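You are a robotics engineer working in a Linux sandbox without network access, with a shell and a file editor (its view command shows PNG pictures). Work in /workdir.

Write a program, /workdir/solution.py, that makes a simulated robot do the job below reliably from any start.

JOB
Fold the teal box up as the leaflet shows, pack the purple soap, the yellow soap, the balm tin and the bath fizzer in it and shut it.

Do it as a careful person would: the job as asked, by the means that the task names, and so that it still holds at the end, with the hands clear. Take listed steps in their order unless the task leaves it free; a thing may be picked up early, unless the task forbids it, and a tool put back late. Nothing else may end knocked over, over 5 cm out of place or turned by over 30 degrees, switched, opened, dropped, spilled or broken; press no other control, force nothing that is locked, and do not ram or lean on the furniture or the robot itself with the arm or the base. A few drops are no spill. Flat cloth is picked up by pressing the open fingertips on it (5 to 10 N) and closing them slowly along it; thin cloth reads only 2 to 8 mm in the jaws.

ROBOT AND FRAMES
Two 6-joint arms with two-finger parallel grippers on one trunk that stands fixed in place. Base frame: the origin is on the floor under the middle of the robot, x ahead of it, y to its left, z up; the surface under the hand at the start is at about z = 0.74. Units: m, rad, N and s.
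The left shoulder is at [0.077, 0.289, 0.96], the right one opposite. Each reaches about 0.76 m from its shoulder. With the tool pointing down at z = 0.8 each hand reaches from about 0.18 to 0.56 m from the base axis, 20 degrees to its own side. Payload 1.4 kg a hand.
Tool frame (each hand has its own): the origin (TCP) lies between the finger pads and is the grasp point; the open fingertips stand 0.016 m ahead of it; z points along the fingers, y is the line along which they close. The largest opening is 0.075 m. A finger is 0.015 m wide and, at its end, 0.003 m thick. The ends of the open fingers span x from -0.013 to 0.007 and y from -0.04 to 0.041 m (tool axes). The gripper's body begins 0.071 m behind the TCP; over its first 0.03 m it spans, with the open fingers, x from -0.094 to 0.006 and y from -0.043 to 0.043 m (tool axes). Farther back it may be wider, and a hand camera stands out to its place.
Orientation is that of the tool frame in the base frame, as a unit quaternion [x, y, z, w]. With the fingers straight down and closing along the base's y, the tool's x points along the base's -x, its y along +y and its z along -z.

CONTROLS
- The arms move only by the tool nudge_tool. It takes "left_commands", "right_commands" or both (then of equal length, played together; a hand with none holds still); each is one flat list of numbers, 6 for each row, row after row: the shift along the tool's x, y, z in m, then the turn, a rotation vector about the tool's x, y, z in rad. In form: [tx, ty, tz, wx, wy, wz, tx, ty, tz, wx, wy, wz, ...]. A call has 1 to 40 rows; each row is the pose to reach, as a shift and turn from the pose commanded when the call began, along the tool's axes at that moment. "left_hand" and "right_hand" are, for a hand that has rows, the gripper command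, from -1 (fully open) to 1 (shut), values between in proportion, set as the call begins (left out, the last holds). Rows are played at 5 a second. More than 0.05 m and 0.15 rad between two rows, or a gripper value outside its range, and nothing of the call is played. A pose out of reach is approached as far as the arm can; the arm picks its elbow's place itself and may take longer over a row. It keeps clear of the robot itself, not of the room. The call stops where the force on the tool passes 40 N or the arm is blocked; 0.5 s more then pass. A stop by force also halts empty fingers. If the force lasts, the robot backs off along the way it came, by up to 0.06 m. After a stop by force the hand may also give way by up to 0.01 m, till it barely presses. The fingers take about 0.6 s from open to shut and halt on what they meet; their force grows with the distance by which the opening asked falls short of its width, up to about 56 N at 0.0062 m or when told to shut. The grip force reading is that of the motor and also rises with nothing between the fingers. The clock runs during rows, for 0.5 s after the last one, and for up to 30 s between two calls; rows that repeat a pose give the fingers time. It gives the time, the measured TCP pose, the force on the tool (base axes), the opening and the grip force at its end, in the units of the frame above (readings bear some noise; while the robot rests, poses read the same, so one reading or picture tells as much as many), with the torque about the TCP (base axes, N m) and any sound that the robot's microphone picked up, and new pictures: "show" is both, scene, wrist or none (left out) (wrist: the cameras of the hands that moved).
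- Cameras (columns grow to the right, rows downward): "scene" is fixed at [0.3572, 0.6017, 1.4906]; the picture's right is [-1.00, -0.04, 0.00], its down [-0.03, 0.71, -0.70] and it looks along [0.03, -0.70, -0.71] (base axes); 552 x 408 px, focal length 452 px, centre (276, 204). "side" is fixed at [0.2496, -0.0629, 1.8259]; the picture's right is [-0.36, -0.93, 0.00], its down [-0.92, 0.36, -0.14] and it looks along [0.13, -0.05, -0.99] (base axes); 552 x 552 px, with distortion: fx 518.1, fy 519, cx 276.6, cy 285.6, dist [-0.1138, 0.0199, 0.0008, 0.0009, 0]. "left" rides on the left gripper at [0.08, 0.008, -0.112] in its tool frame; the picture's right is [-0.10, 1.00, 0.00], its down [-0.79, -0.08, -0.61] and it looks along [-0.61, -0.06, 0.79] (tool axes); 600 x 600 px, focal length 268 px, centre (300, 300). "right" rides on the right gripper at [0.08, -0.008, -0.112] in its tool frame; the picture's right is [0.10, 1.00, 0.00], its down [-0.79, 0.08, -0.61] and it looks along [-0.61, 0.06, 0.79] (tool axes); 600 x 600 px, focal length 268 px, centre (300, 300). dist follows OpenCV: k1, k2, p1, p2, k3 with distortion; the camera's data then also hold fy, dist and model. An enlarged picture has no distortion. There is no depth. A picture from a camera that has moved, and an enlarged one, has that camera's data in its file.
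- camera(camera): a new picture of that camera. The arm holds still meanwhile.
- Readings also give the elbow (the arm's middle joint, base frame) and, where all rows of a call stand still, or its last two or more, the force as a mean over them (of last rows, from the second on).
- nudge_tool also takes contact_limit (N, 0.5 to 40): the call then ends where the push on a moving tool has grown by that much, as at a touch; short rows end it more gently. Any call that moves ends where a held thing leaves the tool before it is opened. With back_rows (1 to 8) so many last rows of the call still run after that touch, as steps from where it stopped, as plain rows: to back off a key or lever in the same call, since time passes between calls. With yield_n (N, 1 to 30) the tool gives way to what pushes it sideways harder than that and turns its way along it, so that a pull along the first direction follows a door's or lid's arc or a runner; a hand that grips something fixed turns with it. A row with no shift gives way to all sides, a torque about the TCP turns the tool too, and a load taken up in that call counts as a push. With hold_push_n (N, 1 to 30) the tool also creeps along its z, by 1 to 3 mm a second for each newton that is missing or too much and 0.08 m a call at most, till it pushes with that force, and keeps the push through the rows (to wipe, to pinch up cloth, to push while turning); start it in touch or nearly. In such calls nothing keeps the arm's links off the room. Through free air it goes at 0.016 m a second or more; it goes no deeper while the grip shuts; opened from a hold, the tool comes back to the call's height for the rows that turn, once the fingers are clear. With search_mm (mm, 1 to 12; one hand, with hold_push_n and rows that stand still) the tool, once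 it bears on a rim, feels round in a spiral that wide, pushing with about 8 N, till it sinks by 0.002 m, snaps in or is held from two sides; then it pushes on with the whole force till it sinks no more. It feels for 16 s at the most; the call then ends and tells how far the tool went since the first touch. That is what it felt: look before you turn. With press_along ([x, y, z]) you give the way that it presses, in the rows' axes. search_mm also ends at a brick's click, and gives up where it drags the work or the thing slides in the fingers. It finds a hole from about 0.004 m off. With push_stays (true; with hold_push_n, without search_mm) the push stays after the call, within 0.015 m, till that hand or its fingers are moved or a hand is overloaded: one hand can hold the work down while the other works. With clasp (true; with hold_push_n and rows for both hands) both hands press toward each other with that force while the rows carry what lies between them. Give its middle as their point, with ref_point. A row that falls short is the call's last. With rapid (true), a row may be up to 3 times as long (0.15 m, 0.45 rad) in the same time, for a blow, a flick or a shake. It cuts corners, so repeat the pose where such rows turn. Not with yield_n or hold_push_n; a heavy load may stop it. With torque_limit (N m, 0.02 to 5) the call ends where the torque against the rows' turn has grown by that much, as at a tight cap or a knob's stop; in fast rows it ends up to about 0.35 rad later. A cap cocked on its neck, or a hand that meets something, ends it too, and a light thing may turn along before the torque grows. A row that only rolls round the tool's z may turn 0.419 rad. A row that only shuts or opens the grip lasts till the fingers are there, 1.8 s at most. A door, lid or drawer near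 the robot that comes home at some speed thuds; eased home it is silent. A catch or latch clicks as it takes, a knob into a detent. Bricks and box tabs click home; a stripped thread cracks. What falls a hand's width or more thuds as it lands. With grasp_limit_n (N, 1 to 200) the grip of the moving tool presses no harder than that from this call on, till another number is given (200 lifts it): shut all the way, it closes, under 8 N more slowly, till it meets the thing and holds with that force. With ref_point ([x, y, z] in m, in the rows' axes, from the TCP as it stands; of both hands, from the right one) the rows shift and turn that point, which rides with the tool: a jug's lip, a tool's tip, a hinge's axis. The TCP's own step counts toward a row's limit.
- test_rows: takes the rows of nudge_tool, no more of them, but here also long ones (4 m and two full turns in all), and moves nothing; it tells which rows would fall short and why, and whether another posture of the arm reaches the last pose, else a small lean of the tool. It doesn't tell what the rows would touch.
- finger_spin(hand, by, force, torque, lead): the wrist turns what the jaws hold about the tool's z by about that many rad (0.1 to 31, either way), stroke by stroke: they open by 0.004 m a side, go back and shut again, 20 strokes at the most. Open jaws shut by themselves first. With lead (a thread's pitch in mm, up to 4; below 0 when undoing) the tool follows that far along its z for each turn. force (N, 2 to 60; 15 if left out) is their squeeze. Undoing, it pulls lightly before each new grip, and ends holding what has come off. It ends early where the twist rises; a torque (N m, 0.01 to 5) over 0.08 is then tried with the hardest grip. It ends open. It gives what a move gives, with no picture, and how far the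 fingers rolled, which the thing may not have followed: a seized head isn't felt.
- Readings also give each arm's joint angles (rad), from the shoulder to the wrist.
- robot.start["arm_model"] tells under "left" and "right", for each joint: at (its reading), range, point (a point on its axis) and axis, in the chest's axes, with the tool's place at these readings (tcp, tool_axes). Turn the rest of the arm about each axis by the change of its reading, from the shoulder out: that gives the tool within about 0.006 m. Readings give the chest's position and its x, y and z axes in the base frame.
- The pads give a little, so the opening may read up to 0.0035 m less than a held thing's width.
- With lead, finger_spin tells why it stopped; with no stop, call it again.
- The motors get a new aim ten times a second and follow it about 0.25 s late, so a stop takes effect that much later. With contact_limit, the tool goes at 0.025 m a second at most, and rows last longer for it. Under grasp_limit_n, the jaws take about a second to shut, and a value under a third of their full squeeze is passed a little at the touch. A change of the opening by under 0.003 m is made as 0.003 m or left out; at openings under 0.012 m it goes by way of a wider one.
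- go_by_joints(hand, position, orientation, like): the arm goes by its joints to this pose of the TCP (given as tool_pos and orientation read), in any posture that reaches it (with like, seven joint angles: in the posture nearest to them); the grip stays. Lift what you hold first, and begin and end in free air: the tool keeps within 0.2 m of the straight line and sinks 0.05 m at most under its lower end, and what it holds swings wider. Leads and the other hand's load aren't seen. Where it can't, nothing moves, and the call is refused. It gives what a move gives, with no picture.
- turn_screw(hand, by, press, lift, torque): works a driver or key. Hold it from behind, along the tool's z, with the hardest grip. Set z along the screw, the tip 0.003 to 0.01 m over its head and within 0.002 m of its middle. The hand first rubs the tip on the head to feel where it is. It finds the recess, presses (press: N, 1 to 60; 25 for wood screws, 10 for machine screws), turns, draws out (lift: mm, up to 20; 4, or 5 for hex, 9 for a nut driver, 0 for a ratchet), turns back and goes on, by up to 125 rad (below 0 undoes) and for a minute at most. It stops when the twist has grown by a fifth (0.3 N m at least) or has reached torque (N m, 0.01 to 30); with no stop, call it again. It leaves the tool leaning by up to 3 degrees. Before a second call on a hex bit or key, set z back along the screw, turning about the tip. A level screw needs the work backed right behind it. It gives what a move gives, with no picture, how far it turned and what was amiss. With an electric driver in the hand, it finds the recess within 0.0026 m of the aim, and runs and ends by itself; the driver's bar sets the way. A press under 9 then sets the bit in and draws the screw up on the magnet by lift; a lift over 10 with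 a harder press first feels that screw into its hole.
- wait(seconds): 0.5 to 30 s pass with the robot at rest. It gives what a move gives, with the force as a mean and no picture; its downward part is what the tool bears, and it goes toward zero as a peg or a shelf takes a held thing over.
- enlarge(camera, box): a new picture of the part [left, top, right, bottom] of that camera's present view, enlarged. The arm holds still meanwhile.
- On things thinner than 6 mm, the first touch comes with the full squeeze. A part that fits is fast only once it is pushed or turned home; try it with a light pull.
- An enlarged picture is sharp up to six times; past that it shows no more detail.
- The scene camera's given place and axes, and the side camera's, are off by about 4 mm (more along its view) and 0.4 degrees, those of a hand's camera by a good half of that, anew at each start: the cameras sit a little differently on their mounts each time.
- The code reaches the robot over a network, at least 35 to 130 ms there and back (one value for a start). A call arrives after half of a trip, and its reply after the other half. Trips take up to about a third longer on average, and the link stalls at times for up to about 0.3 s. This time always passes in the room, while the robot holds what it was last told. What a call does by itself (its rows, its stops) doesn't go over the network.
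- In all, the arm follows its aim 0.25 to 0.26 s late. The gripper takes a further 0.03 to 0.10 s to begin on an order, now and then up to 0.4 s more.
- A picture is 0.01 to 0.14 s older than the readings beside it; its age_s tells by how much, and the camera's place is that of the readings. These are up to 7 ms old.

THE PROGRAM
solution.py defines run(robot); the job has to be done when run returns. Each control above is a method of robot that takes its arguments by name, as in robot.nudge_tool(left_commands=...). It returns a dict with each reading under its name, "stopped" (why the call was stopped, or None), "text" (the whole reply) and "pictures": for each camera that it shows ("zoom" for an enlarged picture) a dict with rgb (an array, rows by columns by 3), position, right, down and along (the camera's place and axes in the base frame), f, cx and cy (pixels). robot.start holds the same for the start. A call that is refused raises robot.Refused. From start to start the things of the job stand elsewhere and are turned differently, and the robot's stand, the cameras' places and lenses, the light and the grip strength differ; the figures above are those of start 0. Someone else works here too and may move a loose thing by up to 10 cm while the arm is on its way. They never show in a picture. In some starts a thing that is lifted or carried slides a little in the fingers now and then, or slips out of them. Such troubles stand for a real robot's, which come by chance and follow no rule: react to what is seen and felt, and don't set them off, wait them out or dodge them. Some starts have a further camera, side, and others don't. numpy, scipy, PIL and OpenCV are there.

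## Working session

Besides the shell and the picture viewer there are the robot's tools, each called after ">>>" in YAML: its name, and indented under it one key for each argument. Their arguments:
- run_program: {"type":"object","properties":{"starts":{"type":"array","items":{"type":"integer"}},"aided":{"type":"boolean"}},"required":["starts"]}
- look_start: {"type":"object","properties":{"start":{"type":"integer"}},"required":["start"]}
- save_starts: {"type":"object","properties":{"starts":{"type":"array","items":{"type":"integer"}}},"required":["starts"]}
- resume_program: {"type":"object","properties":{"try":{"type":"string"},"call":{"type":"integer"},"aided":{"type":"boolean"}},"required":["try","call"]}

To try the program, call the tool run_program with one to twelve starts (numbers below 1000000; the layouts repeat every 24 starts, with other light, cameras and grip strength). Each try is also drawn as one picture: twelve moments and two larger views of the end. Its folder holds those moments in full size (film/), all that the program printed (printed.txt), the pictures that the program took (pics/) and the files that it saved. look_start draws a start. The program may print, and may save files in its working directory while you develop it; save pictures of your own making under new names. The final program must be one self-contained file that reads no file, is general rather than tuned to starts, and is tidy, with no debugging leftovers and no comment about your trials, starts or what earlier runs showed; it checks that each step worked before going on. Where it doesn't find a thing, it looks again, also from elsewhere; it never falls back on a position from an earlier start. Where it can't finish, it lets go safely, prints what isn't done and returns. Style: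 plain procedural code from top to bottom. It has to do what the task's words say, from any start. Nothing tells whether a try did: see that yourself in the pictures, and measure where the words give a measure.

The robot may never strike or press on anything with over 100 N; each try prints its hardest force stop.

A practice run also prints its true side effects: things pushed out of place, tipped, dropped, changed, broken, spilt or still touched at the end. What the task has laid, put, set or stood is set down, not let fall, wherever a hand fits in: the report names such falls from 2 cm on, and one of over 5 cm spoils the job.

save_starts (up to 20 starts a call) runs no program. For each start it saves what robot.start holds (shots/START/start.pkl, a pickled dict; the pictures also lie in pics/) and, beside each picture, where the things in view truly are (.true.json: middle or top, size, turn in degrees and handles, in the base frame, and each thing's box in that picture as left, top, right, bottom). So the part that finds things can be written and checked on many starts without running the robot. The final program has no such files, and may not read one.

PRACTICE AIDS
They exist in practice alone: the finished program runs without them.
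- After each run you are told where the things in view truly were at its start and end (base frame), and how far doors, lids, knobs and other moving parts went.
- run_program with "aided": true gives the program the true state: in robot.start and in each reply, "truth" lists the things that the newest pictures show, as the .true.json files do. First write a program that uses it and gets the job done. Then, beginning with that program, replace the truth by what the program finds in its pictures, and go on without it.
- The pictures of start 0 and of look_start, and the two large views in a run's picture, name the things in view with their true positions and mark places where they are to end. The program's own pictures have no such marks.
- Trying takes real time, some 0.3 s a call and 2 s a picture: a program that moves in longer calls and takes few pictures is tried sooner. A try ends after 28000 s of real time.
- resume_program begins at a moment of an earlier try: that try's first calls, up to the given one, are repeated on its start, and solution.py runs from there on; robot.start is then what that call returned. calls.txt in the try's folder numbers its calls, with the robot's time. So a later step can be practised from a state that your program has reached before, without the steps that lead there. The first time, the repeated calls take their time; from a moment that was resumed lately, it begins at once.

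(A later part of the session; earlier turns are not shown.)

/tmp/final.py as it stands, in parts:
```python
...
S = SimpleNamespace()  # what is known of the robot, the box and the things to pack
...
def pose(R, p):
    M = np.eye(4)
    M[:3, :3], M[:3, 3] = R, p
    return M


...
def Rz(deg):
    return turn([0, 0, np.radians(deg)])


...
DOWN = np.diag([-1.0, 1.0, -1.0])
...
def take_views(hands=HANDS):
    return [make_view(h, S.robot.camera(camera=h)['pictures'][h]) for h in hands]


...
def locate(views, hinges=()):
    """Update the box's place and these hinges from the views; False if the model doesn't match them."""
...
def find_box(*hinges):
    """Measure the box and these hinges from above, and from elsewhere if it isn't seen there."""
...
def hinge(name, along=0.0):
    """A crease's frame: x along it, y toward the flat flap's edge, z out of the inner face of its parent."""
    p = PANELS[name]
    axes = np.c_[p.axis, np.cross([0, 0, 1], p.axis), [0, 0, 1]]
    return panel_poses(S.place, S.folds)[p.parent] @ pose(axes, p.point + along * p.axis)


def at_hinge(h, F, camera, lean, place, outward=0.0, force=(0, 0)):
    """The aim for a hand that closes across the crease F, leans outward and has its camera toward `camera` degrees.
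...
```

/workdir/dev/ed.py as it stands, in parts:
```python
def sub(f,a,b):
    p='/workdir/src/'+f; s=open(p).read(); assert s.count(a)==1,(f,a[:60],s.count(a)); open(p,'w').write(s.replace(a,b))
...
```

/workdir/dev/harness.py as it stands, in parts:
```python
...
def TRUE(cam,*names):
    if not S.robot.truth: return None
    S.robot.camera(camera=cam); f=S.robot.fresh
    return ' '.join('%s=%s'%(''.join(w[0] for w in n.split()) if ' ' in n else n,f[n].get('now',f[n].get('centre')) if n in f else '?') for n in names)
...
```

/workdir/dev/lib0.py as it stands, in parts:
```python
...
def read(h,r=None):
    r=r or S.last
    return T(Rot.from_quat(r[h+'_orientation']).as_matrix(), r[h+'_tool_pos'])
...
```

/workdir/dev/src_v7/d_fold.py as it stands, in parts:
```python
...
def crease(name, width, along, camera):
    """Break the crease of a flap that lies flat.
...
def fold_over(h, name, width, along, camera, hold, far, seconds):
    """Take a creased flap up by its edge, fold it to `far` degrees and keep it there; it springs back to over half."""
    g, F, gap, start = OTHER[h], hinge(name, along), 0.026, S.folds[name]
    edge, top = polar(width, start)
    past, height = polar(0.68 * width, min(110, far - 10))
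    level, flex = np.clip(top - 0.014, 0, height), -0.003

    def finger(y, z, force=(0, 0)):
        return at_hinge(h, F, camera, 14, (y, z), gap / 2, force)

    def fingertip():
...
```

```bash
cd /workdir && sed -n '1430,$p' solution.py
```

```text
        if packed(name):
            return
    h = 'left' if S.things[name][1] > S.place[1] else 'right'
    finger_room = np.clip(S.things[name][1] + 0.175 - TURNED_PLACE[1], 0, 0.08) if h == 'right' else 0
    place_box(TURNED_PLACE + [0, finger_room, 0], 0.025)
    B = box_frame()
    x, y = max(SLOTS[h] + SLOTS[OTHER[h]], key=lambda p: min(0.045, room_at(apply(B, [*p, 0]), name)))
    goal = np.array([*apply(B, [x, y, 0])[:2], S.place[2] + np.pi / 2])
    if np.linalg.norm(S.things[name][:2] - S.place[:2]) < 0.14:
        gate = S.things[name], goal, 0.058
    elif h == 'right':
        gate = apply(B, [-0.15, y, 0]), goal, 0.058
    else:
        gate = apply(B, [0.15, 0, 0]), apply(B, [x, 0, 0]), 0.036
    move({OTHER[h]: aside(OTHER[h])}, by_joints=True)
    plan = plan_carry(name, [(h, goal)], True)
    if plan:
        carry(name, plan, gate)
        find_box()
    else:
        park(name)
    if not packed(name):
        raise Failed(f'the {name} is not in the box')


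# ---------------------------------------------------------------- the back wall

def behind(lean, place, force=(0, 0)):
    """The left hand's aim at the back crease of the turned box."""
    return at_hinge('left', hinge('back'), 180, lean, place, 0, force)


def lift_edge():
    """Bend the lid's far edge off the table, just enough for a finger to get under it."""
    place_box(TURNED_PLACE + [0.008, 0, 0], 0.016, 'tuck', about=0.2)
    if S.folds['tuck'] < 10:
        crease('tuck', 0.035, 0, 180)
        find_box('tuck')
    if S.folds['tuck'] < 7:
        raise Failed('the edge of the lid does not come up')


def crease_back():
    """Lift the lid by its far edge to break the back wall's crease. A pull keeps the lid's own crease straight."""
    place_box(TURNED_PLACE, 0.025, 'tuck', 'back')
    if S.folds['back'] > 12:
        return
    if S.failures and S.folds['back'] < 3:
        lift_edge()
    hold, gap = spot(0.066, 0.012, TURNED @ Rx(10) @ Rz(-12) @ DOWN), 0.02

    def under(y, z, force=(0, 0)):
        return at_hinge('left', hinge('back'), 180, 55, (y, z), gap / 2 + 0.003, force)

    def swung(angle, pull=0):
        return behind(np.interp(angle, [5, 55], [55, 28]), polar(0.197, angle), polar(pull, angle + 14))

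    move({'left': under(0.235, 0.08), 'right': pin('right', hold, 0.06)}, {'left': gap, 'right': SHUT}, by_joints=True)
    move({'left': [under(0.235, 0.012), under(0.234, 0), under(0.232, 0, (0, -1.5))],
          'right': [pin('right', hold, 0.012), pin('right', hold), pin('right', hold, 0, 24)]}, step=0.015)
    move({'left': [under(0.215, 0, (-1.5, -1)), under(0.202, 0.008, (-1.5, 0.5))]}, step=0.01, linger=1)
    move({'left': swung(5)}, {'left': SHUT}, linger=4, grasp_limit_n=28)
    if jaws('left') < 0.001:
        raise Failed('the edge of the lid is not between the fingers')
    move({'left': [swung(angle, pull) for angle, pull in ((10, 3), (18, 8), (30, 10), (42, 10), (55, 7))]}, step=0.012)
    pause(2.5)
    move({'left': [swung(45, 2), swung(30), swung(20)]}, step=0.02)
    move({'right': [pin('right', hold), pin('right', hold, 0.07)]}, step=0.015)
    withdraw(0.034)
    S.folds.update(back=20, lid=0, tuck=15)
    find_box('back')
    if S.folds['back'] < 12:
        raise Failed('the back wall could not be creased')


def withdraw(gap):
    """Open the left hand this far and draw it back off the card."""
    move({}, {'left': gap}, linger=2, grasp_limit_n=200)
    move({'left': aimed('left') @ pose(np.eye(3), [0, 0, -0.05])})


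def hold_box(goal, flap):
    """With the right hand, bring the box to the goal by its front wall and hold it down there."""
    wall = ('right', 'front', 0.03, 180, -2)
    find_box('back', flap)
    tow_box(goal, 30, *wall)
    move({'right': pressing('right', on_wall(*wall), [0, 0, -6])})
    if not locate(take_views(), ['back']):
        raise Failed('the box was lost from sight')


def fold_back():
    """Stand the back wall up, with the lid lying on the lower of the open fingers. It springs back about half way."""
    def lifting(angle, radius=0.19):
        return at_hinge('left', hinge('back'), 180, np.interp(angle, [5, 55], [55, 33]), polar(radius, angle), 0.018)

    hold_box(TURNED_PLACE, 'tuck')
    below = S.folds['back'] - 4
    move({'left': lifting(below + 1, 0.25)}, {'left': 0.036}, by_joints=True)
    move({'left': [lifting(angle) for angle in np.linspace(below, 98, 7)]}, step=0.02)
    pause(3)
    move({'left': [lifting(angle) for angle in (80, 66, 52, 38)]}, step=0.025)
    withdraw(0.036)
    let_go('right')
    S.folds.update(back=44, lid=0)
    find_box('back')
    if S.folds['back'] < 33:
        raise Failed('the back wall does not stay up')


# ---------------------------------------------------------------- the lid's wings and its tuck

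# For each wing: where the box has to lie and how far up the lid has to be for the left wrist to roll all the way.
WING_WORK = {'left': (TURNED_PLACE + [0.048, 0.04, 0.28], 75), 'right': (TURNED_PLACE + [0, 0.03, 0.52], 65)}


def swung_by(angle):
    """The motion that swings the lid up about the back crease."""
    return hinge('back') @ pose(Rx(angle), 0) @ np.linalg.inv(hinge('back'))


def pinch(name):
    move({}, {'left': SHUT}, linger=3, grasp_limit_n=200)
    if jaws('left') < 0.001:
        raise Failed(f'the {name} is not between the fingers')


def release(name, expected, gap):
    """Take both hands off and measure the flap, which should stay at about the expected angle."""
    S.folds[name] = expected
    withdraw(gap)
    let_go('right')
    find_box('back', name)


def fold_wing(side):
    """Grip a wing at its upper corner, lift the lid by it and roll it nearly flat on the lid, so that it stays square."""
    name, (place, slope) = side + ' wing', WING_WORK[side]
    hold_box(place, name)
    F, up, start = hinge(name, SIGN[side] * 0.233), slope - S.folds['back'], np.clip(S.folds[name], 0, 85)
    along_crease = np.c_[[0, -1, 0], [0, 0, SIGN[side]], [-SIGN[side], 0, 0]]

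    def on_wing(angle, lifted=up, radius=0.027, depth=0.0):
        R = (swung_by(up) @ F)[:3, :3] @ Rx(max(angle, 22)) @ along_crease
        return pose(R, apply(swung_by(lifted) @ F, [-SIGN[side] * depth, *polar(radius, angle)]) - R @ TIP)

    move({'left': on_wing(start, 12, depth=-0.05)}, {'left': 0.034}, by_joints=True)
    if start < 40:  # the wing lies on the lower of the open fingers
        move({'left': [on_wing(start, 0, 0.018, depth) for depth in (-0.04, 0.01)]}, step=0.02)
        start = max(start, 22)
        move({'left': [on_wing(start, lifted, 0.02, 0.01) for lifted in np.linspace(0, up, 4)[1:]]}, step=0.02)
        move({'left': on_wing(start)}, {'left': 0.012}, step=0.008)
        settle({'left': on_wing(start)})
    else:
        move({'left': [on_wing(start, 0, depth=depth) for depth in (-0.04, 0)]}, step=0.02)
        move({}, {'left': SHUT}, linger=4, grasp_limit_n=8)
        move({'left': [on_wing(start, lifted) for lifted in np.linspace(0, up, 4)[1:]]}, step=0.02)
    pinch(name)
    move({'left': [on_wing(angle) for angle in np.linspace(start, 160, 12)]}, step=0.03)
    pause(20)
    move({'left': [on_wing(angle) for angle in (145, 128, 110, 92)] + [swung_by(-14) @ on_wing(92)]}, step=0.03)
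    release(name, 90, 0.018)
    if S.folds[name] < 74:
        raise Failed(f'the {name} does not stay in')


def fold_tuck():
    """Grip the tuck and fold it only so far that it keeps some spring, which later holds the lid shut."""
    hold_box(TURNED_PLACE, 'tuck')
    F, down, start = hinge('tuck'), 27 - S.folds['back'], S.folds['tuck']

    def on_tuck(angle, lifted=0.0, radius=0.013):
        M = at_hinge('left', swung_by(lifted) @ F, 180, 90 - angle, polar(radius, angle))
        return M @ pose(Ry(-21), TIP - Ry(-21) @ TIP)

    move({'left': on_tuck(start, radius=0.06)}, {'left': 0.04}, by_joints=True)
    move({'left': on_tuck(start)}, step=0.02)
    pinch('tuck')
    move({'left': [on_tuck(*angles) for angles in np.linspace((start, 0), (104, down), 7)]}, step=0.03)
    pause(3)
    move({'left': [on_tuck(*angles) for angles in np.linspace((104, down), (52, -4), 4)]}, step=0.03)
    release('tuck', 52, 0.034)
    if S.folds['tuck'] < 35:
        raise Failed('the tuck does not stay in')


# ---------------------------------------------------------------- shutting the lid

TUCK_GAP = 0.034  # the right hand's opening while it works on the lid


def push_lid_over():
    """Lift the lid that lies back, and the back wall with it, and push on until the lid's crease gives."""
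    move({'left': [behind(lean, (y, z), (-n, 0)) for lean, y, z, n in (
        (60, 0.125, 0.05, 0), (60, 0.09, 0.075, 0.5), (58, 0.05, 0.087, 1), (52, 0.02, 0.088, 1.2),
        (45, -0.005, 0.086, 1.5))]}, step=0.013)
    push_along('left', [behind(lean, (y, z)) for lean, y, z in (
        (40, -0.018, 0.082), (36, -0.028, 0.078), (36, -0.038, 0.075), (36, -0.046, 0.072))], 8)
    move({'left': behind(36, (in_hinge('left', hinge('back'))[0] - 0.002, 0.069), (-0.5, -2))}, step=0.01)


def push_back_wall():
    """Under a lid that is creased already, push on the wall itself; else the wings would come down on the ears."""
    move({'left': [behind(lean, (y, z), (-n, 0)) for lean, y, z, n in (
        (60, 0.06, 0.02, 0), (50, 0.025, 0.031, 0.5), (45, 0.008, 0.037, 1.5), (40, 0, 0.038, 3))]}, step=0.013, linger=1)
    move({'left': [behind(36, (-0.004, 0.05), (-2.5, 0)), behind(36, (-0.012, 0.052), (-1, -2))]}, step=0.008, linger=1)


def raise_lid():
    """Get under the lid and stand the back wall up, with the right hand as a stop in front."""
    move({'left': behind(45, (0.24, 0.15)), 'right': front(35, (0.008, 0.07))}, {h: SHUT for h in HANDS}, by_joints=True)
    move({'left': [behind(60, place) for place in ((0.24, 0.03), (0.2, 0.012), (0.16, 0.015))],
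          'right': [front(35, (0.008, 0.012)), front(35, (0.008, 0)), front(35, (0.008, 0), force=(0, -20))]}, step=0.02)
    if S.folds['back'] + S.folds['lid'] > 70:
        push_back_wall()
    else:
        push_lid_over()
    move({'right': [front(35, (0.008, 0.002)), front(25, (0.035, 0.02)), front(15, (0.035, 0.07))]}, step=0.02)
    move({'right': front(15, (0.04, 0.13))}, {'right': TUCK_GAP})
    S.folds.update(back=90, lid=55, tuck=50)
    look('right', 'lid')
    if not 25 < S.folds['lid'] < 75:
        raise Failed('the lid does not lean over the box')


def tuck_in():
    """With the left hand as a stop behind the box, lead the tuck in behind the inner wall."""
    def on_tuck(tilt, slope, clear=0.0, force=0.0):
        """The outer fingertip on the tuck, the lid `tilt` degrees above level and the tuck `slope` degrees below."""
        corner = [-0.153, 0.044 + clear] + polar(0.143, tilt)
        lean = np.degrees(np.arcsin((polar(0.023, tilt + slope)[1] + HALF) / (TUCK_GAP + 0.002))) - tilt + 9
        return front(lean, corner + polar(0.023, -slope) + polar(HALF, 90 - slope), TUCK_GAP / 2, (-force, 0))

    move({'right': [on_tuck(32, 22, 0.06), on_tuck(46, 8, 0.02), on_tuck(46, 8, 0.004)]}, step=0.02)
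    move({'right': [on_tuck(40, 16), on_tuck(33, 27), on_tuck(26, 42, 0, 0.5)]}, step=0.01)
    move({'left': [behind(30, (0, 0.075)), behind(20, (0.025, 0.055)), behind(10, (0.02, 0.012)), behind(8, (0.006, 0.008))]},
         step=0.015)
    settle({'left': behind(8, (0.006, 0.008))})
    move({'left': [behind(8, (0.006, 0)), behind(8, (0.006, 0), (0, -20))]}, step=0.012)
    for tilt, slope in ((25, 52), (25, 66), (23, 80), (20, 88), (17, 92), (14, 94)):
        push_along('right', [on_tuck(tilt, slope, 0, 1)], 5.5, 0.008)
        if np.linalg.norm(felt('right')[:2]) > 8:
            raise Failed('the tuck does not give')
    gap = TUCK_GAP + 0.006
    move({'right': [front(lean, (y, 0.051), gap / 2, (-n, -1)) for lean, y, n in ((26, -0.017, 3), (16, -0.012, 1.5), (6, -0.006, 0))]},
         {'right': gap}, step=0.01, linger=1)
    press_lid()
    move({'left': [behind(8, (0.009, 0.002)), behind(8, (0.03, 0.03)), behind(15, (0.09, 0.1))]}, step=0.015)


def on_lid(height):
    """The right hand's inner fingertip over the lid's front edge."""
    return leading(jaws('right'), 12, (-0.026, height))


def press_lid():
    """Press the lid's front edge down, and keep it there while its creases settle. Tells whether it went all the way."""
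    move({'right': on_lid(0.051)}, step=0.008)
    push_along('right', [on_lid(z) for z in (0.047, 0.045, 0.043, 0.043)], 10, 0.005)
    down = np.linalg.norm(felt('right')) < 8
    pause(8)
    move({'right': on_lid(0.11)}, step=0.015)
    return down


def measure_lid():
    """Tell from above whether the lid lies back, stands or is down. Gives the angle by which it is open."""
    views = views_from(DOWN, (0.30, 0.2, 0.95))
    states = [{**S.folds, 'back': back, 'lid': lid, 'tuck': tuck} for back, lid, tuck in
              ((28, 0, 50), (42, 2, 50), (50, 28, 50), (52, 49, 55), (89, 78, 94), (89, 91, 90))]
    S.folds = max(states, key=lambda folds: cover(views, folds))
    find_box(*(['lid'] if S.folds['back'] > 80 else ['back', 'lid']))
    return 180 - S.folds['back'] - S.folds['lid']


def shut_box():
    if measure_lid() > 30:
        place_box(TURNED_PLACE, 0.03, 'back', 'lid')
        raise_lid()
        tuck_in()
        if measure_lid() > 30:
            raise Failed('the lid springs open')
    move({'left': aside('left')}, {'right': 0.05}, by_joints=True)
    move({'right': on_lid(0.13)}, by_joints=True)
    if not press_lid() or measure_lid() > 5:
        raise Failed('the lid does not stay shut')


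# ---------------------------------------------------------------- the job

def clear_table():
    """Move the things aside and the blank to where both hands see it well, and calibrate anew there."""
    persist(find_blank, 0)
    for name in sorted(THINGS, key=lambda n: -abs(S.things.get(n, [0, 1])[1])):
        persist(park, name, tries=8)
    persist(place_box, FLAT_PLACE, 0.02)
    persist(find_blank, 0.06)


def fold_tray():
    for step in (crease_side, fold_side, fold_ears):
        for h in HANDS:
            persist(step, h, tries=6)
    for step in (crease_front, crease_top, lock_front):
        persist(step)


def pack_things():
    for name in THINGS:
        persist(pack, name, tries=8)
    S.things = {}


def shut_lid():
    for step in (lift_edge, crease_back, fold_back):
        persist(step, tries=6)
    for side in HANDS:
        persist(fold_wing, side)
    persist(fold_tuck)
    persist(shut_box)


def run(robot):
    begin(robot)
    stages = {'making room': clear_table, 'folding the box up': fold_tray, 'packing the things': pack_things,
              'shutting the box': shut_lid}
    for done, stage in enumerate(stages.values()):
        try:
            stage()
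        except Failed as failure:
            back_off()
            print(f'Stopped because {failure}. Not done: {", ".join(list(stages)[done:])}.')
            return
    print('The box is folded, packed and shut.')
```

```bash
cd /workdir && grep -n "camera\b" src/d_fold.py src/f_lid.py; grep -n "seen" src/d_fold.py; grep -n "crease(\|fold_over(" src/*.py; cat dev/ed.py; sed -n 1,80p src/d_fold.py | grep -n "LOG\|TELL\|SNAP\|ALL"
```

```text
src/d_fold.py:5:def crease(name, width, along, camera):
src/d_fold.py:13:        return at_hinge(h, hinge(name, along), camera, -roll, place, (share - 0.5) * span, force)
src/d_fold.py:16:    move({'right': aside('right'), h: pose(Rz(camera - 180) @ DOWN, (0.36, 0.14, 0.91))}, by_joints=True)
src/d_fold.py:33:def fold_over(h, name, width, along, camera, hold, far, seconds):
src/d_fold.py:41:        return at_hinge(h, F, camera, 14, (y, z), gap / 2, force)
82:    seen = locate(take_views(), [name])
83:    LOG('set', name, seen, S.folds[name], S.place, TRUE(h, name))
84:    if not seen:
146:    LOG('seen', {k: round(S.folds[k]) for k in ears.values()})
src/d_fold.py:5:def crease(name, width, along, camera):
src/d_fold.py:33:def fold_over(h, name, width, along, camera, hold, far, seconds):
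src/d_fold.py:99:        crease(name, 0.043, -0.02 if h == 'left' else 0.03, 180)
src/d_fold.py:108:    fold_over(h, name, 0.043, 0, 180, on_base(OTHER[h]), 142, 8)
src/f_lid.py:14:        crease('tuck', 0.035, 0, 180)
def sub(f,a,b):
    p='/workdir/src/'+f; s=open(p).read(); assert s.count(a)==1,(f,a[:60],s.count(a)); open(p,'w').write(s.replace(a,b))
def cut(f,a,b,new):
    p='/workdir/src/'+f; s=open(p).read(); i=s.index(a); j=s.index(b,i) if b else len(s); open(p,'w').write(s[:i]+new+s[j:])
23:    LOG('squeezed', name, jaws(h), S.reply[h + '_finger_force'], in_hinge(h, hinge(name, along), jaws(h) / 2))
25:    LOG('rolled', jaws(h), S.reply[h + '_finger_force'], TRUE(h, name))
29:    LOG('creased', TRUE(h, name))
57:        LOG('at edge', name, fingertip() - [edge, level], felt(h).round(1), TRUE(h, name))
62:        LOG('lifted', fingertip(), felt(h).round(1), TRUE(h, name))
67:        LOG('pushed', force, fingertip(), felt(h).round(1), TRUE(h, name))
76:    LOG('far', TRUE(h, name), fingertip(), felt(h).round(1))
```

```bash
cd /workdir && python3 - <<'EOF'
exec(open('dev/ed.py').read())
f='d_fold.py'
sub(f,"def crease(name, width, along, camera):","def crease(name, width, along):")
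sub(f,"hinge(name, along), camera, -roll","hinge(name, along), 180, -roll")
sub(f,"pose(Rz(camera - 180) @ DOWN, (0.36, 0.14, 0.91))","pose(DOWN, (0.36, 0.14, 0.91))")
sub(f,"def fold_over(h, name, width, along, camera, hold, far, seconds):","def fold_over(h, name, width, hold, far, seconds):")
sub(f,"OTHER[h], hinge(name, along), 0.026","OTHER[h], hinge(name), 0.026")
sub(f,"at_hinge(h, F, camera, 14,","at_hinge(h, F, 180, 14,")
sub(f,"""    seen = locate(take_views(), [name])
    LOG('set', name, seen, S.folds[name], S.place, TRUE(h, name))
    if not seen:
        find_box(name)
""","""    if not locate(take_views(), [name]):
        find_box(name)
    LOG('set', name, S.folds[name], S.place, TRUE(h, name))
""")
sub(f,"-0.02 if h == 'left' else 0.03, 180)","-0.02 if h == 'left' else 0.03)")
sub(f,"fold_over(h, name, 0.043, 0, 180, on_base","fold_over(h, name, 0.043, on_base")
sub('f_lid.py',"crease('tuck', 0.035, 0, 180)","crease('tuck', 0.035, 0)")
EOF
python3 dev/final.py && python3 dev/flakes.py solution.py && cp solution.py dev/final_v8.py && rm -rf dev/src_v8 && cp -r src dev/src_v8; grep -n "LOG\|TELL\|SNAP\|CHECK\|truth\|open(" solution.py
```

```text
1763 lines; longest 146
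undefined {}
```

>>> run_program:
  starts: [198,199,200,201,202,203,204,205,206,207,208,209]

```text
start 198: the program ran to its end; ended at 986 s after 649 calls; force stops 0; side effects: none; picture: runs/177_start198/film.png
truly, at the start (base frame, m): teal box middle [0.436, -0.015, 0.741], turned -96.0 degrees; purple soap middle [0.405, 0.209, 0.751], turned -13.0 degrees; teal box inside top [0.438, -0.015, 0.743], turned -96.0 degrees; yellow soap middle [0.422, -0.248, 0.751], turned -63.0 degrees; balm tin middle [0.595, 0.199, 0.75], turned 30.0 degrees; bath fizzer middle [0.31, -0.252, 0.752], turned 74.0 degrees; teal box left front ear middle [0.348, 0.108, 0.741], turned to -0.0 degrees (shut 90.0, open 0.0); teal box wall top middle [0.314, -0.002, 0.741], turned to -0.0 degrees (shut 90.0, open 0.0); teal box inner wall middle [0.289, 0.001, 0.741], turned to 0.0 degrees (shut 90.0, open 0.0); teal box front wall middle [0.338, -0.004, 0.741], turned to -0.0 degrees (shut 90.0, open 0.0); teal box left side middle [0.448, 0.098, 0.741], turned to 0.0 degrees (shut 90.0, open 0.0); teal box right front ear middle [0.325, -0.117, 0.741], turned to -0.0 degrees (shut 90.0, open 0.0); teal box left back ear middle [0.545, 0.087, 0.741], turned to 0.0 degrees (shut 90.0, open 0.0); teal box back wall middle [0.534, -0.025, 0.741], turned to -0.0 degrees (shut 90.0, open 0.0); teal box right side middle [0.424, -0.127, 0.741], turned to 0.0 degrees (shut 90.0, open 0.0); teal box right back ear middle [0.521, -0.137, 0.741], turned to 0.0 degrees (shut 90.0, open 0.0)
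truly, at the end (base frame, m): teal box middle [0.363, -0.075, 0.741], turned 1.0 degrees; purple soap middle [0.323, -0.039, 0.754], turned -1.0 degrees; teal box inside top [0.363, -0.073, 0.743], turned 1.0 degrees; yellow soap middle [0.324, -0.092, 0.754], turned 0.0 degrees; balm tin middle [0.404, -0.034, 0.753], turned 56.0 degrees; bath fizzer middle [0.401, -0.093, 0.755], turned 74.0 degrees; teal box wall top middle [0.364, -0.148, 0.785], turned to 85.5 degrees (shut 90.0, open 0.0); teal box left front ear middle [0.299, -0.149, 0.763], turned to 89.5 degrees (shut 90.0, open 0.0); teal box lid middle [0.363, -0.067, 0.783], turned to 93.8 degrees (shut 90.0, open 0.0); teal box lid flap middle [0.364, -0.14, 0.765], turned to 85.7 degrees (shut 90.0, open 0.0); teal box left lid wing middle [0.277, -0.071, 0.767], turned to 91.6 degrees (shut 90.0, open 0.0); teal box inner wall middle [0.364, -0.144, 0.764], turned to 93.6 degrees (shut 90.0, open 0.0); teal box front wall middle [0.364, -0.151, 0.763], turned to 89.3 degrees (shut 90.0, open 0.0); teal box left side middle [0.271, -0.075, 0.763], turned to 89.5 degrees (shut 90.0, open 0.0); teal box right front ear middle [0.428, -0.147, 0.763], turned to 89.5 degrees (shut 90.0, open 0.0); teal box left back ear middle [0.295, -0.002, 0.763], turned to 89.3 degrees (shut 90.0, open 0.0)
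truly, parts that move: teal box left front ear turns from 90 (shut) to 0 (open) degrees: -0 at the start, -5.8 to 139.1 on the way, 89.5 at the end; teal box wall top turns from 90 (shut) to 0 (open) degrees: -0 at the start, -0 to 99.3 on the way, 85.5 at the end; teal box inner wall turns from 90 (shut) to 0 (open) degrees: 0 at the start, 0 to 110.4 on the way, 93.6 at the end; teal box front wall turns from 90 (shut) to 0 (open) degrees: -0 at the start, -0 to 90.6 on the way, 89.3 at the end; teal box left side turns from 90 (shut) to 0 (open) degrees: 0 at the start, 0 to 137.2 on the way, 89.5 at the end; teal box right front ear turns from 90 (shut) to 0 (open) degrees: -0 at the start, -2.3 to 151.8 on the way, 89.5 at the end; teal box left back ear turns from 90 (shut) to 0 (open) degrees: 0 at the start, -5.8 to 146.6 on the way, 89.3 at the end; teal box back wall turns from 90 (shut) to 0 (open) degrees: -0 at the start, -1.1 to 90.7 on the way, 87.1 at the end
The box is folded, packed and shut.

start 199: the program ran to its end; ended at 949 s after 600 calls; force stops 0; side effects: none; picture: runs/177_start199/film.png
truly, at the start (base frame, m): teal box middle [0.338, -0.02, 0.741], turned -121.0 degrees; purple soap middle [0.295, 0.186, 0.751], turned -87.0 degrees; teal box inside top [0.339, -0.021, 0.743], turned -121.0 degrees; yellow soap middle [0.467, -0.314, 0.751], turned 113.0 degrees; balm tin middle [0.441, 0.221, 0.75], turned -100.0 degrees; bath fizzer middle [0.371, -0.275, 0.752], turned 64.0 degrees; teal box right back ear middle [0.363, -0.167, 0.741], turned to 0.0 degrees (shut 90.0, open 0.0); teal box right side middle [0.279, -0.117, 0.741], turned to 0.0 degrees (shut 90.0, open 0.0); teal box right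 lid wing middle [0.451, -0.209, 0.741], turned to 0.0 degrees (shut 90.0, open 0.0); teal box back wall middle [0.422, -0.071, 0.741], turned to -0.0 degrees (shut 90.0, open 0.0); teal box lid middle [0.502, -0.119, 0.741], turned to 0.0 degrees (shut 90.0, open 0.0); teal box right front ear middle [0.193, -0.065, 0.741], turned to -0.0 degrees (shut 90.0, open 0.0); teal box lid flap middle [0.578, -0.164, 0.741], turned to 0.0 degrees (shut 90.0, open 0.0); teal box front wall middle [0.253, 0.031, 0.741], turned to -0.0 degrees (shut 90.0, open 0.0); teal box left back ear middle [0.479, 0.026, 0.741], turned to 0.0 degrees (shut 90.0, open 0.0); teal box wall top middle [0.232, 0.043, 0.741], turned to -0.0 degrees (shut 90.0, open 0.0)
truly, at the end (base frame, m): teal box middle [0.366, -0.071, 0.741], turned -1.0 degrees; purple soap middle [0.326, -0.033, 0.754], turned -1.0 degrees; teal box inside top [0.366, -0.069, 0.743], turned -1.0 degrees; yellow soap middle [0.328, -0.087, 0.754], turned 179.0 degrees; balm tin middle [0.406, -0.031, 0.753], turned -94.0 degrees; bath fizzer middle [0.4, -0.089, 0.755], turned 62.0 degrees; teal box wall top middle [0.366, -0.145, 0.785], turned to 85.9 degrees (shut 90.0, open 0.0); teal box left front ear middle [0.301, -0.144, 0.763], turned to 89.5 degrees (shut 90.0, open 0.0); teal box lid middle [0.366, -0.064, 0.783], turned to 93.9 degrees (shut 90.0, open 0.0); teal box lid flap middle [0.366, -0.136, 0.765], turned to 85.7 degrees (shut 90.0, open 0.0); teal box left lid wing middle [0.28, -0.066, 0.767], turned to 91.6 degrees (shut 90.0, open 0.0); teal box inner wall middle [0.366, -0.141, 0.764], turned to 93.1 degrees (shut 90.0, open 0.0); teal box front wall middle [0.366, -0.148, 0.763], turned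 to 89.3 degrees (shut 90.0, open 0.0); teal box left side middle [0.275, -0.07, 0.763], turned to 89.4 degrees (shut 90.0, open 0.0); teal box right front ear middle [0.43, -0.145, 0.763], turned to 89.5 degrees (shut 90.0, open 0.0); teal box left back ear middle [0.3, 0.003, 0.763], turned to 89.3 degrees (shut 90.0, open 0.0)
truly, parts that move: teal box right back ear turns from 90 (shut) to 0 (open) degrees: 0 at the start, -3.4 to 149.1 on the way, 89.3 at the end; teal box right side turns from 90 (shut) to 0 (open) degrees: 0 at the start, 0 to 136 on the way, 89.3 at the end; teal box right lid wing turns from 90 (shut) to 0 (open) degrees: 0 at the start, 0 to 153.8 on the way, 91.8 at the end; teal box back wall turns from 90 (shut) to 0 (open) degrees: -0 at the start, -1.1 to 90.7 on the way, 87.1 at the end; teal box lid turns from 90 (shut) to 0 (open) degrees: 0 at the start, -0.6 to 93.9 on the way, 93.9 at the end; teal box right front ear turns from 90 (shut) to 0 (open) degrees: -0 at the start, -3.5 to 151.5 on the way, 89.5 at the end; teal box lid flap turns from 90 (shut) to 0 (open) degrees: 0 at the start, -20 to 103.6 on the way, 85.7 at the end; teal box front wall turns from 90 (shut) to 0 (open) degrees: -0 at the start, -0 to 90.6 on the way, 89.3 at the end
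The box is folded, packed and shut.

start 200: the program ran to its end; ended at 972 s after 594 calls; force stops 0; side effects: none; picture: runs/177_start200/film.png
truly, at the start (base frame, m): teal box middle [0.383, 0.05, 0.741], turned -90.0 degrees; purple soap middle [0.28, 0.381, 0.751], turned 131.0 degrees; teal box inside top [0.385, 0.05, 0.743], turned -90.0 degrees; yellow soap middle [0.314, -0.124, 0.751], turned 79.0 degrees; balm tin middle [0.337, 0.262, 0.75], turned 87.0 degrees; bath fizzer middle [0.252, -0.205, 0.752], turned 98.0 degrees; teal box right front ear middle [0.283, -0.063, 0.741], turned to -0.0 degrees (shut 90.0, open 0.0); teal box right side middle [0.383, -0.063, 0.741], turned to 0.0 degrees (shut 90.0, open 0.0); teal box front wall middle [0.285, 0.05, 0.741], turned to -0.0 degrees (shut 90.0, open 0.0); teal box wall top middle [0.26, 0.05, 0.741], turned to -0.0 degrees (shut 90.0, open 0.0); teal box inner wall middle [0.236, 0.05, 0.741], turned to 0.0 degrees (shut 90.0, open 0.0); teal box right back ear middle [0.481, -0.063, 0.741], turned to 0.0 degrees (shut 90.0, open 0.0); teal box left front ear middle [0.283, 0.163, 0.741], turned to -0.0 degrees (shut 90.0, open 0.0); teal box left side middle [0.383, 0.163, 0.741], turned to 0.0 degrees (shut 90.0, open 0.0); teal box back wall middle [0.482, 0.05, 0.741], turned to -0.0 degrees (shut 90.0, open 0.0); teal box left back ear middle [0.481, 0.163, 0.741], turned to 0.0 degrees (shut 90.0, open 0.0)
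truly, at the end (base frame, m): teal box middle [0.366, -0.074, 0.741], turned 0.0 degrees; teal box inside top [0.366, -0.072, 0.743], turned 0.0 degrees; yellow soap middle [0.324, -0.094, 0.754], turned 0.0 degrees; balm tin middle [0.402, -0.035, 0.753], turned 104.0 degrees; bath fizzer middle [0.405, -0.096, 0.755], turned 67.0 degrees; teal box wall top middle [0.366, -0.147, 0.785], turned to 85.3 degrees (shut 90.0, open 0.0); teal box left front ear middle [0.301, -0.147, 0.763], turned to 89.5 degrees (shut 90.0, open 0.0); teal box lid middle [0.366, -0.067, 0.783], turned to 93.7 degrees (shut 90.0, open 0.0); teal box left lid wing middle [0.28, -0.069, 0.767], turned to 91.7 degrees (shut 90.0, open 0.0); teal box lid flap middle [0.366, -0.139, 0.765], turned to 85.8 degrees (shut 90.0, open 0.0); teal box inner wall middle [0.366, -0.144, 0.764], turned to 93.7 degrees (shut 90.0, open 0.0); teal box left side middle [0.275, -0.073, 0.763], turned to 89.3 degrees (shut 90.0, open 0.0); teal box front wall middle [0.366, -0.151, 0.763], turned to 89.3 degrees (shut 90.0, open 0.0); teal box right front ear middle [0.431, -0.148, 0.763], turned to 89.5 degrees (shut 90.0, open 0.0); teal box left back ear middle [0.299, 0.0, 0.763], turned to 89.3 degrees (shut 90.0, open 0.0); teal box back wall middle [0.367, 0.004, 0.763], turned to 87.1 degrees (shut 90.0, open 0.0)
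truly, parts that move: teal box right front ear turns from 90 (shut) to 0 (open) degrees: -0 at the start, -3.7 to 152.2 on the way, 89.5 at the end; teal box right side turns from 90 (shut) to 0 (open) degrees: 0 at the start, 0 to 136.1 on the way, 89.3 at the end; teal box front wall turns from 90 (shut) to 0 (open) degrees: -0 at the start, -0 to 90.6 on the way, 89.3 at the end; teal box wall top turns from 90 (shut) to 0 (open) degrees: -0 at the start, -0 to 99.6 on the way, 85.3 at the end; teal box inner wall turns from 90 (shut) to 0 (open) degrees: 0 at the start, 0 to 109.9 on the way, 93.7 at the end; teal box right back ear turns from 90 (shut) to 0 (open) degrees: 0 at the start, -3.7 to 148.9 on the way, 89.3 at the end; teal box left front ear turns from 90 (shut) to 0 (open) degrees: -0 at the start, -4.8 to 137.2 on the way, 89.5 at the end; teal box left side turns from 90 (shut) to 0 (open) degrees: 0 at the start, 0 to 136.7 on the way, 89.3 at the end
The box is folded, packed and shut.

start 201: the program ran to its end; ended at 950 s after 604 calls; force stops 0; side effects: none; picture: runs/177_start201/film.png
truly, at the start (base frame, m): teal box middle [0.341, 0.027, 0.741], turned -99.0 degrees; purple soap middle [0.293, 0.328, 0.751], turned -101.0 degrees; teal box inside top [0.343, 0.027, 0.743], turned -99.0 degrees; yellow soap middle [0.368, -0.214, 0.751], turned -84.0 degrees; balm tin middle [0.311, 0.23, 0.75], turned -78.0 degrees; bath fizzer middle [0.491, -0.164, 0.752], turned 17.0 degrees; teal box left side middle [0.36, 0.139, 0.741], turned to 0.0 degrees (shut 90.0, open 0.0); teal box left front ear middle [0.261, 0.155, 0.741], turned to -0.0 degrees (shut 90.0, open 0.0); teal box left back ear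 middle [0.456, 0.122, 0.741], turned to 0.0 degrees (shut 90.0, open 0.0); teal box right side middle [0.323, -0.085, 0.741], turned to 0.0 degrees (shut 90.0, open 0.0); teal box right front ear middle [0.224, -0.068, 0.741], turned to -0.0 degrees (shut 90.0, open 0.0); teal box front wall middle [0.244, 0.043, 0.741], turned to -0.0 degrees (shut 90.0, open 0.0); teal box wall top middle [0.22, 0.047, 0.741], turned to -0.0 degrees (shut 90.0, open 0.0); teal box back wall middle [0.438, 0.011, 0.741], turned to -0.0 degrees (shut 90.0, open 0.0); teal box left lid wing middle [0.55, 0.097, 0.741], turned to 0.0 degrees (shut 90.0, open 0.0); teal box inner wall middle [0.196, 0.051, 0.741], turned to 0.0 degrees (shut 90.0, open 0.0)
truly, at the end (base frame, m): teal box middle [0.365, -0.069, 0.741], turned -1.0 degrees; purple soap middle [0.325, -0.032, 0.754], turned 179.0 degrees; teal box inside top [0.365, -0.067, 0.743], turned -1.0 degrees; yellow soap middle [0.324, -0.086, 0.754], turned 179.0 degrees; balm tin middle [0.403, -0.032, 0.753], turned -54.0 degrees; bath fizzer middle [0.4, -0.088, 0.755], turned -64.0 degrees; teal box wall top middle [0.364, -0.142, 0.785], turned to 84.9 degrees (shut 90.0, open 0.0); teal box left front ear middle [0.299, -0.141, 0.763], turned to 89.5 degrees (shut 90.0, open 0.0); teal box lid middle [0.365, -0.063, 0.784], turned to 92.0 degrees (shut 90.0, open 0.0); teal box lid flap middle [0.364, -0.135, 0.765], turned to 87.9 degrees (shut 90.0, open 0.0); teal box inner wall middle [0.364, -0.138, 0.764], turned to 94.1 degrees (shut 90.0, open 0.0); teal box front wall middle [0.364, -0.146, 0.763], turned to 89.3 degrees (shut 90.0, open 0.0); teal box left lid wing middle [0.278, -0.065, 0.767], turned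 to 90.8 degrees (shut 90.0, open 0.0); teal box left side middle [0.273, -0.068, 0.763], turned to 89.1 degrees (shut 90.0, open 0.0); teal box right front ear middle [0.429, -0.143, 0.763], turned to 89.5 degrees (shut 90.0, open 0.0); teal box left back ear middle [0.298, 0.005, 0.763], turned to 89.4 degrees (shut 90.0, open 0.0)
truly, parts that move: teal box left side turns from 90 (shut) to 0 (open) degrees: 0 at the start, 0 to 137.1 on the way, 89.1 at the end; teal box left front ear turns from 90 (shut) to 0 (open) degrees: -0 at the start, -5.7 to 142 on the way, 89.5 at the end; teal box left back ear turns from 90 (shut) to 0 (open) degrees: 0 at the start, -5.6 to 146.1 on the way, 89.4 at the end; teal box right side turns from 90 (shut) to 0 (open) degrees: 0 at the start, 0 to 135.8 on the way, 89.1 at the end; teal box right front ear turns from 90 (shut) to 0 (open) degrees: -0 at the start, -2.9 to 146.8 on the way, 89.5 at the end; teal box front wall turns from 90 (shut) to 0 (open) degrees: -0 at the start, -0 to 92.3 on the way, 89.3 at the end; teal box wall top turns from 90 (shut) to 0 (open) degrees: -0 at the start, -0 to 98.7 on the way, 84.9 at the end; teal box back wall turns from 90 (shut) to 0 (open) degrees: -0 at the start, -1 to 90.7 on the way, 88.7 at the end
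The box is folded, packed and shut.

start 202: the program ran to its end; ended at 981 s after 602 calls; force stops 0; side effects: none; picture: runs/177_start202/film.png
truly, at the start (base frame, m): teal box middle [0.43, 0.084, 0.741], turned -94.0 degrees; purple soap middle [0.534, 0.324, 0.751], turned -108.0 degrees; teal box inside top [0.431, 0.084, 0.743], turned -94.0 degrees; yellow soap middle [0.508, -0.258, 0.751], turned 133.0 degrees; balm tin middle [0.377, 0.331, 0.75], turned -15.0 degrees; bath fizzer middle [0.49, -0.114, 0.752], turned 73.0 degrees; teal box left front ear middle [0.337, 0.203, 0.741], turned to -0.0 degrees (shut 90.0, open 0.0); teal box inner wall middle [0.282, 0.094, 0.741], turned to 0.0 degrees (shut 90.0, open 0.0); teal box wall top middle [0.307, 0.092, 0.741], turned to -0.0 degrees (shut 90.0, open 0.0); teal box front wall middle [0.332, 0.091, 0.741], turned to -0.0 degrees (shut 90.0, open 0.0); teal box left side middle [0.437, 0.197, 0.741], turned to 0.0 degrees (shut 90.0, open 0.0); teal box right front ear middle [0.322, -0.022, 0.741], turned to -0.0 degrees (shut 90.0, open 0.0); teal box right side middle [0.422, -0.029, 0.741], turned to 0.0 degrees (shut 90.0, open 0.0); teal box left back ear middle [0.535, 0.19, 0.741], turned to 0.0 degrees (shut 90.0, open 0.0); teal box back wall middle [0.528, 0.077, 0.741], turned to -0.0 degrees (shut 90.0, open 0.0); teal box right back ear middle [0.52, -0.035, 0.741], turned to 0.0 degrees (shut 90.0, open 0.0)
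truly, at the end (base frame, m): teal box middle [0.366, -0.072, 0.741], turned -2.0 degrees; purple soap middle [0.327, -0.034, 0.754], turned 177.0 degrees; teal box inside top [0.366, -0.07, 0.743], turned -2.0 degrees; yellow soap middle [0.321, -0.087, 0.754], turned 178.0 degrees; bath fizzer middle [0.404, -0.089, 0.755], turned -15.0 degrees; teal box wall top middle [0.364, -0.145, 0.785], turned to 84.3 degrees (shut 90.0, open 0.0); teal box left front ear middle [0.3, -0.143, 0.763], turned to 89.5 degrees (shut 90.0, open 0.0); teal box lid middle [0.367, -0.065, 0.783], turned to 94.3 degrees (shut 90.0, open 0.0); teal box inner wall middle [0.364, -0.141, 0.764], turned to 94.7 degrees (shut 90.0, open 0.0); teal box lid flap middle [0.365, -0.137, 0.764], turned to 85.3 degrees (shut 90.0, open 0.0); teal box left lid wing middle [0.28, -0.064, 0.766], turned to 91.3 degrees (shut 90.0, open 0.0); teal box front wall middle [0.364, -0.148, 0.763], turned to 89.3 degrees (shut 90.0, open 0.0); teal box left side middle [0.275, -0.069, 0.763], turned to 89.4 degrees (shut 90.0, open 0.0); teal box right front ear middle [0.429, -0.147, 0.763], turned to 89.5 degrees (shut 90.0, open 0.0); teal box left back ear middle [0.301, 0.004, 0.763], turned to 89.3 degrees (shut 90.0, open 0.0); teal box back wall middle [0.369, 0.006, 0.763], turned to 87.2 degrees (shut 90.0, open 0.0)
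truly, parts that move: teal box left front ear turns from 90 (shut) to 0 (open) degrees: -0 at the start, -5.9 to 141.9 on the way, 89.5 at the end; teal box inner wall turns from 90 (shut) to 0 (open) degrees: 0 at the start, 0 to 109.4 on the way, 94.7 at the end; teal box wall top turns from 90 (shut) to 0 (open) degrees: -0 at the start, -0 to 98.1 on the way, 84.3 at the end; teal box front wall turns from 90 (shut) to 0 (open) degrees: -0 at the start, -0 to 91.8 on the way, 89.3 at the end; teal box left side turns from 90 (shut) to 0 (open) degrees: 0 at the start, 0 to 137.2 on the way, 89.4 at the end; teal box right front ear turns from 90 (shut) to 0 (open) degrees: -0 at the start, -4 to 148.3 on the way, 89.5 at the end; teal box right side turns from 90 (shut) to 0 (open) degrees: 0 at the start, 0 to 136.3 on the way, 89.4 at the end; teal box left back ear turns from 90 (shut) to 0 (open) degrees: 0 at the start, -5.9 to 145.5 on the way, 89.3 at the end
The box is folded, packed and shut.

start 203: the program ran to its end; ended at 943 s after 614 calls; force stops 0; side effects: none; picture: runs/177_start203/film.png
truly, at the start (base frame, m): teal box middle [0.41, 0.029, 0.741], turned -126.0 degrees; purple soap middle [0.366, 0.385, 0.751], turned -16.0 degrees; teal box inside top [0.411, 0.028, 0.743], turned -126.0 degrees; yellow soap middle [0.262, -0.207, 0.751], turned 79.0 degrees; balm tin middle [0.326, 0.269, 0.75], turned -158.0 degrees; bath fizzer middle [0.43, -0.182, 0.752], turned -51.0 degrees; teal box right side middle [0.343, -0.062, 0.741], turned to 0.0 degrees (shut 90.0, open 0.0); teal box right back ear middle [0.422, -0.12, 0.741], turned to 0.0 degrees (shut 90.0, open 0.0); teal box right front ear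 middle [0.262, -0.003, 0.741], turned to -0.0 degrees (shut 90.0, open 0.0); teal box left front ear middle [0.396, 0.179, 0.741], turned to -0.0 degrees (shut 90.0, open 0.0); teal box back wall middle [0.489, -0.029, 0.741], turned to -0.0 degrees (shut 90.0, open 0.0); teal box right lid wing middle [0.506, -0.169, 0.741], turned to 0.0 degrees (shut 90.0, open 0.0); teal box front wall middle [0.331, 0.087, 0.741], turned to -0.0 degrees (shut 90.0, open 0.0); teal box inner wall middle [0.291, 0.116, 0.741], turned to 0.0 degrees (shut 90.0, open 0.0); teal box wall top middle [0.31, 0.102, 0.741], turned to -0.0 degrees (shut 90.0, open 0.0); teal box lid middle [0.564, -0.084, 0.741], turned to 0.0 degrees (shut 90.0, open 0.0)
truly, at the end (base frame, m): teal box middle [0.365, -0.072, 0.741], turned -1.0 degrees; purple soap middle [0.327, -0.032, 0.754], turned -3.0 degrees; teal box inside top [0.365, -0.071, 0.743], turned -1.0 degrees; yellow soap middle [0.327, -0.088, 0.754], turned -2.0 degrees; balm tin middle [0.405, -0.033, 0.753], turned -145.0 degrees; teal box wall top middle [0.363, -0.146, 0.785], turned to 85.2 degrees (shut 90.0, open 0.0); teal box left front ear middle [0.299, -0.144, 0.763], turned to 89.5 degrees (shut 90.0, open 0.0); teal box lid middle [0.365, -0.066, 0.784], turned to 92.9 degrees (shut 90.0, open 0.0); teal box lid flap middle [0.364, -0.138, 0.766], turned to 86.8 degrees (shut 90.0, open 0.0); teal box inner wall middle [0.364, -0.142, 0.764], turned to 93.8 degrees (shut 90.0, open 0.0); teal box left lid wing middle [0.279, -0.066, 0.767], turned to 91.5 degrees (shut 90.0, open 0.0); teal box front wall middle [0.363, -0.149, 0.763], turned to 89.3 degrees (shut 90.0, open 0.0); teal box left side middle [0.273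, -0.07, 0.763], turned to 89.2 degrees (shut 90.0, open 0.0); teal box right front ear middle [0.428, -0.147, 0.763], turned to 89.5 degrees (shut 90.0, open 0.0); teal box left back ear middle [0.3, 0.003, 0.763], turned to 89.3 degrees (shut 90.0, open 0.0); teal box back wall middle [0.367, 0.005, 0.763], turned to 87.7 degrees (shut 90.0, open 0.0)
truly, parts that move: teal box right side turns from 90 (shut) to 0 (open) degrees: 0 at the start, 0 to 136.3 on the way, 89.2 at the end; teal box right back ear turns from 90 (shut) to 0 (open) degrees: 0 at the start, -3.9 to 148.4 on the way, 89.4 at the end; teal box right front ear turns from 90 (shut) to 0 (open) degrees: -0 at the start, -4 to 151.5 on the way, 89.5 at the end; teal box left front ear turns from 90 (shut) to 0 (open) degrees: -0 at the start, -4.4 to 146.1 on the way, 89.5 at the end; teal box back wall turns from 90 (shut) to 0 (open) degrees: -0 at the start, -1.1 to 90.7 on the way, 87.7 at the end; teal box right lid wing turns from 90 (shut) to 0 (open) degrees: 0 at the start, 0 to 155.5 on the way, 92.1 at the end; teal box front wall turns from 90 (shut) to 0 (open) degrees: -0 at the start, -0 to 90.6 on the way, 89.3 at the end; teal box inner wall turns from 90 (shut) to 0 (open) degrees: 0 at the start, 0 to 108.6 on the way, 93.8 at the end
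The box is folded, packed and shut.

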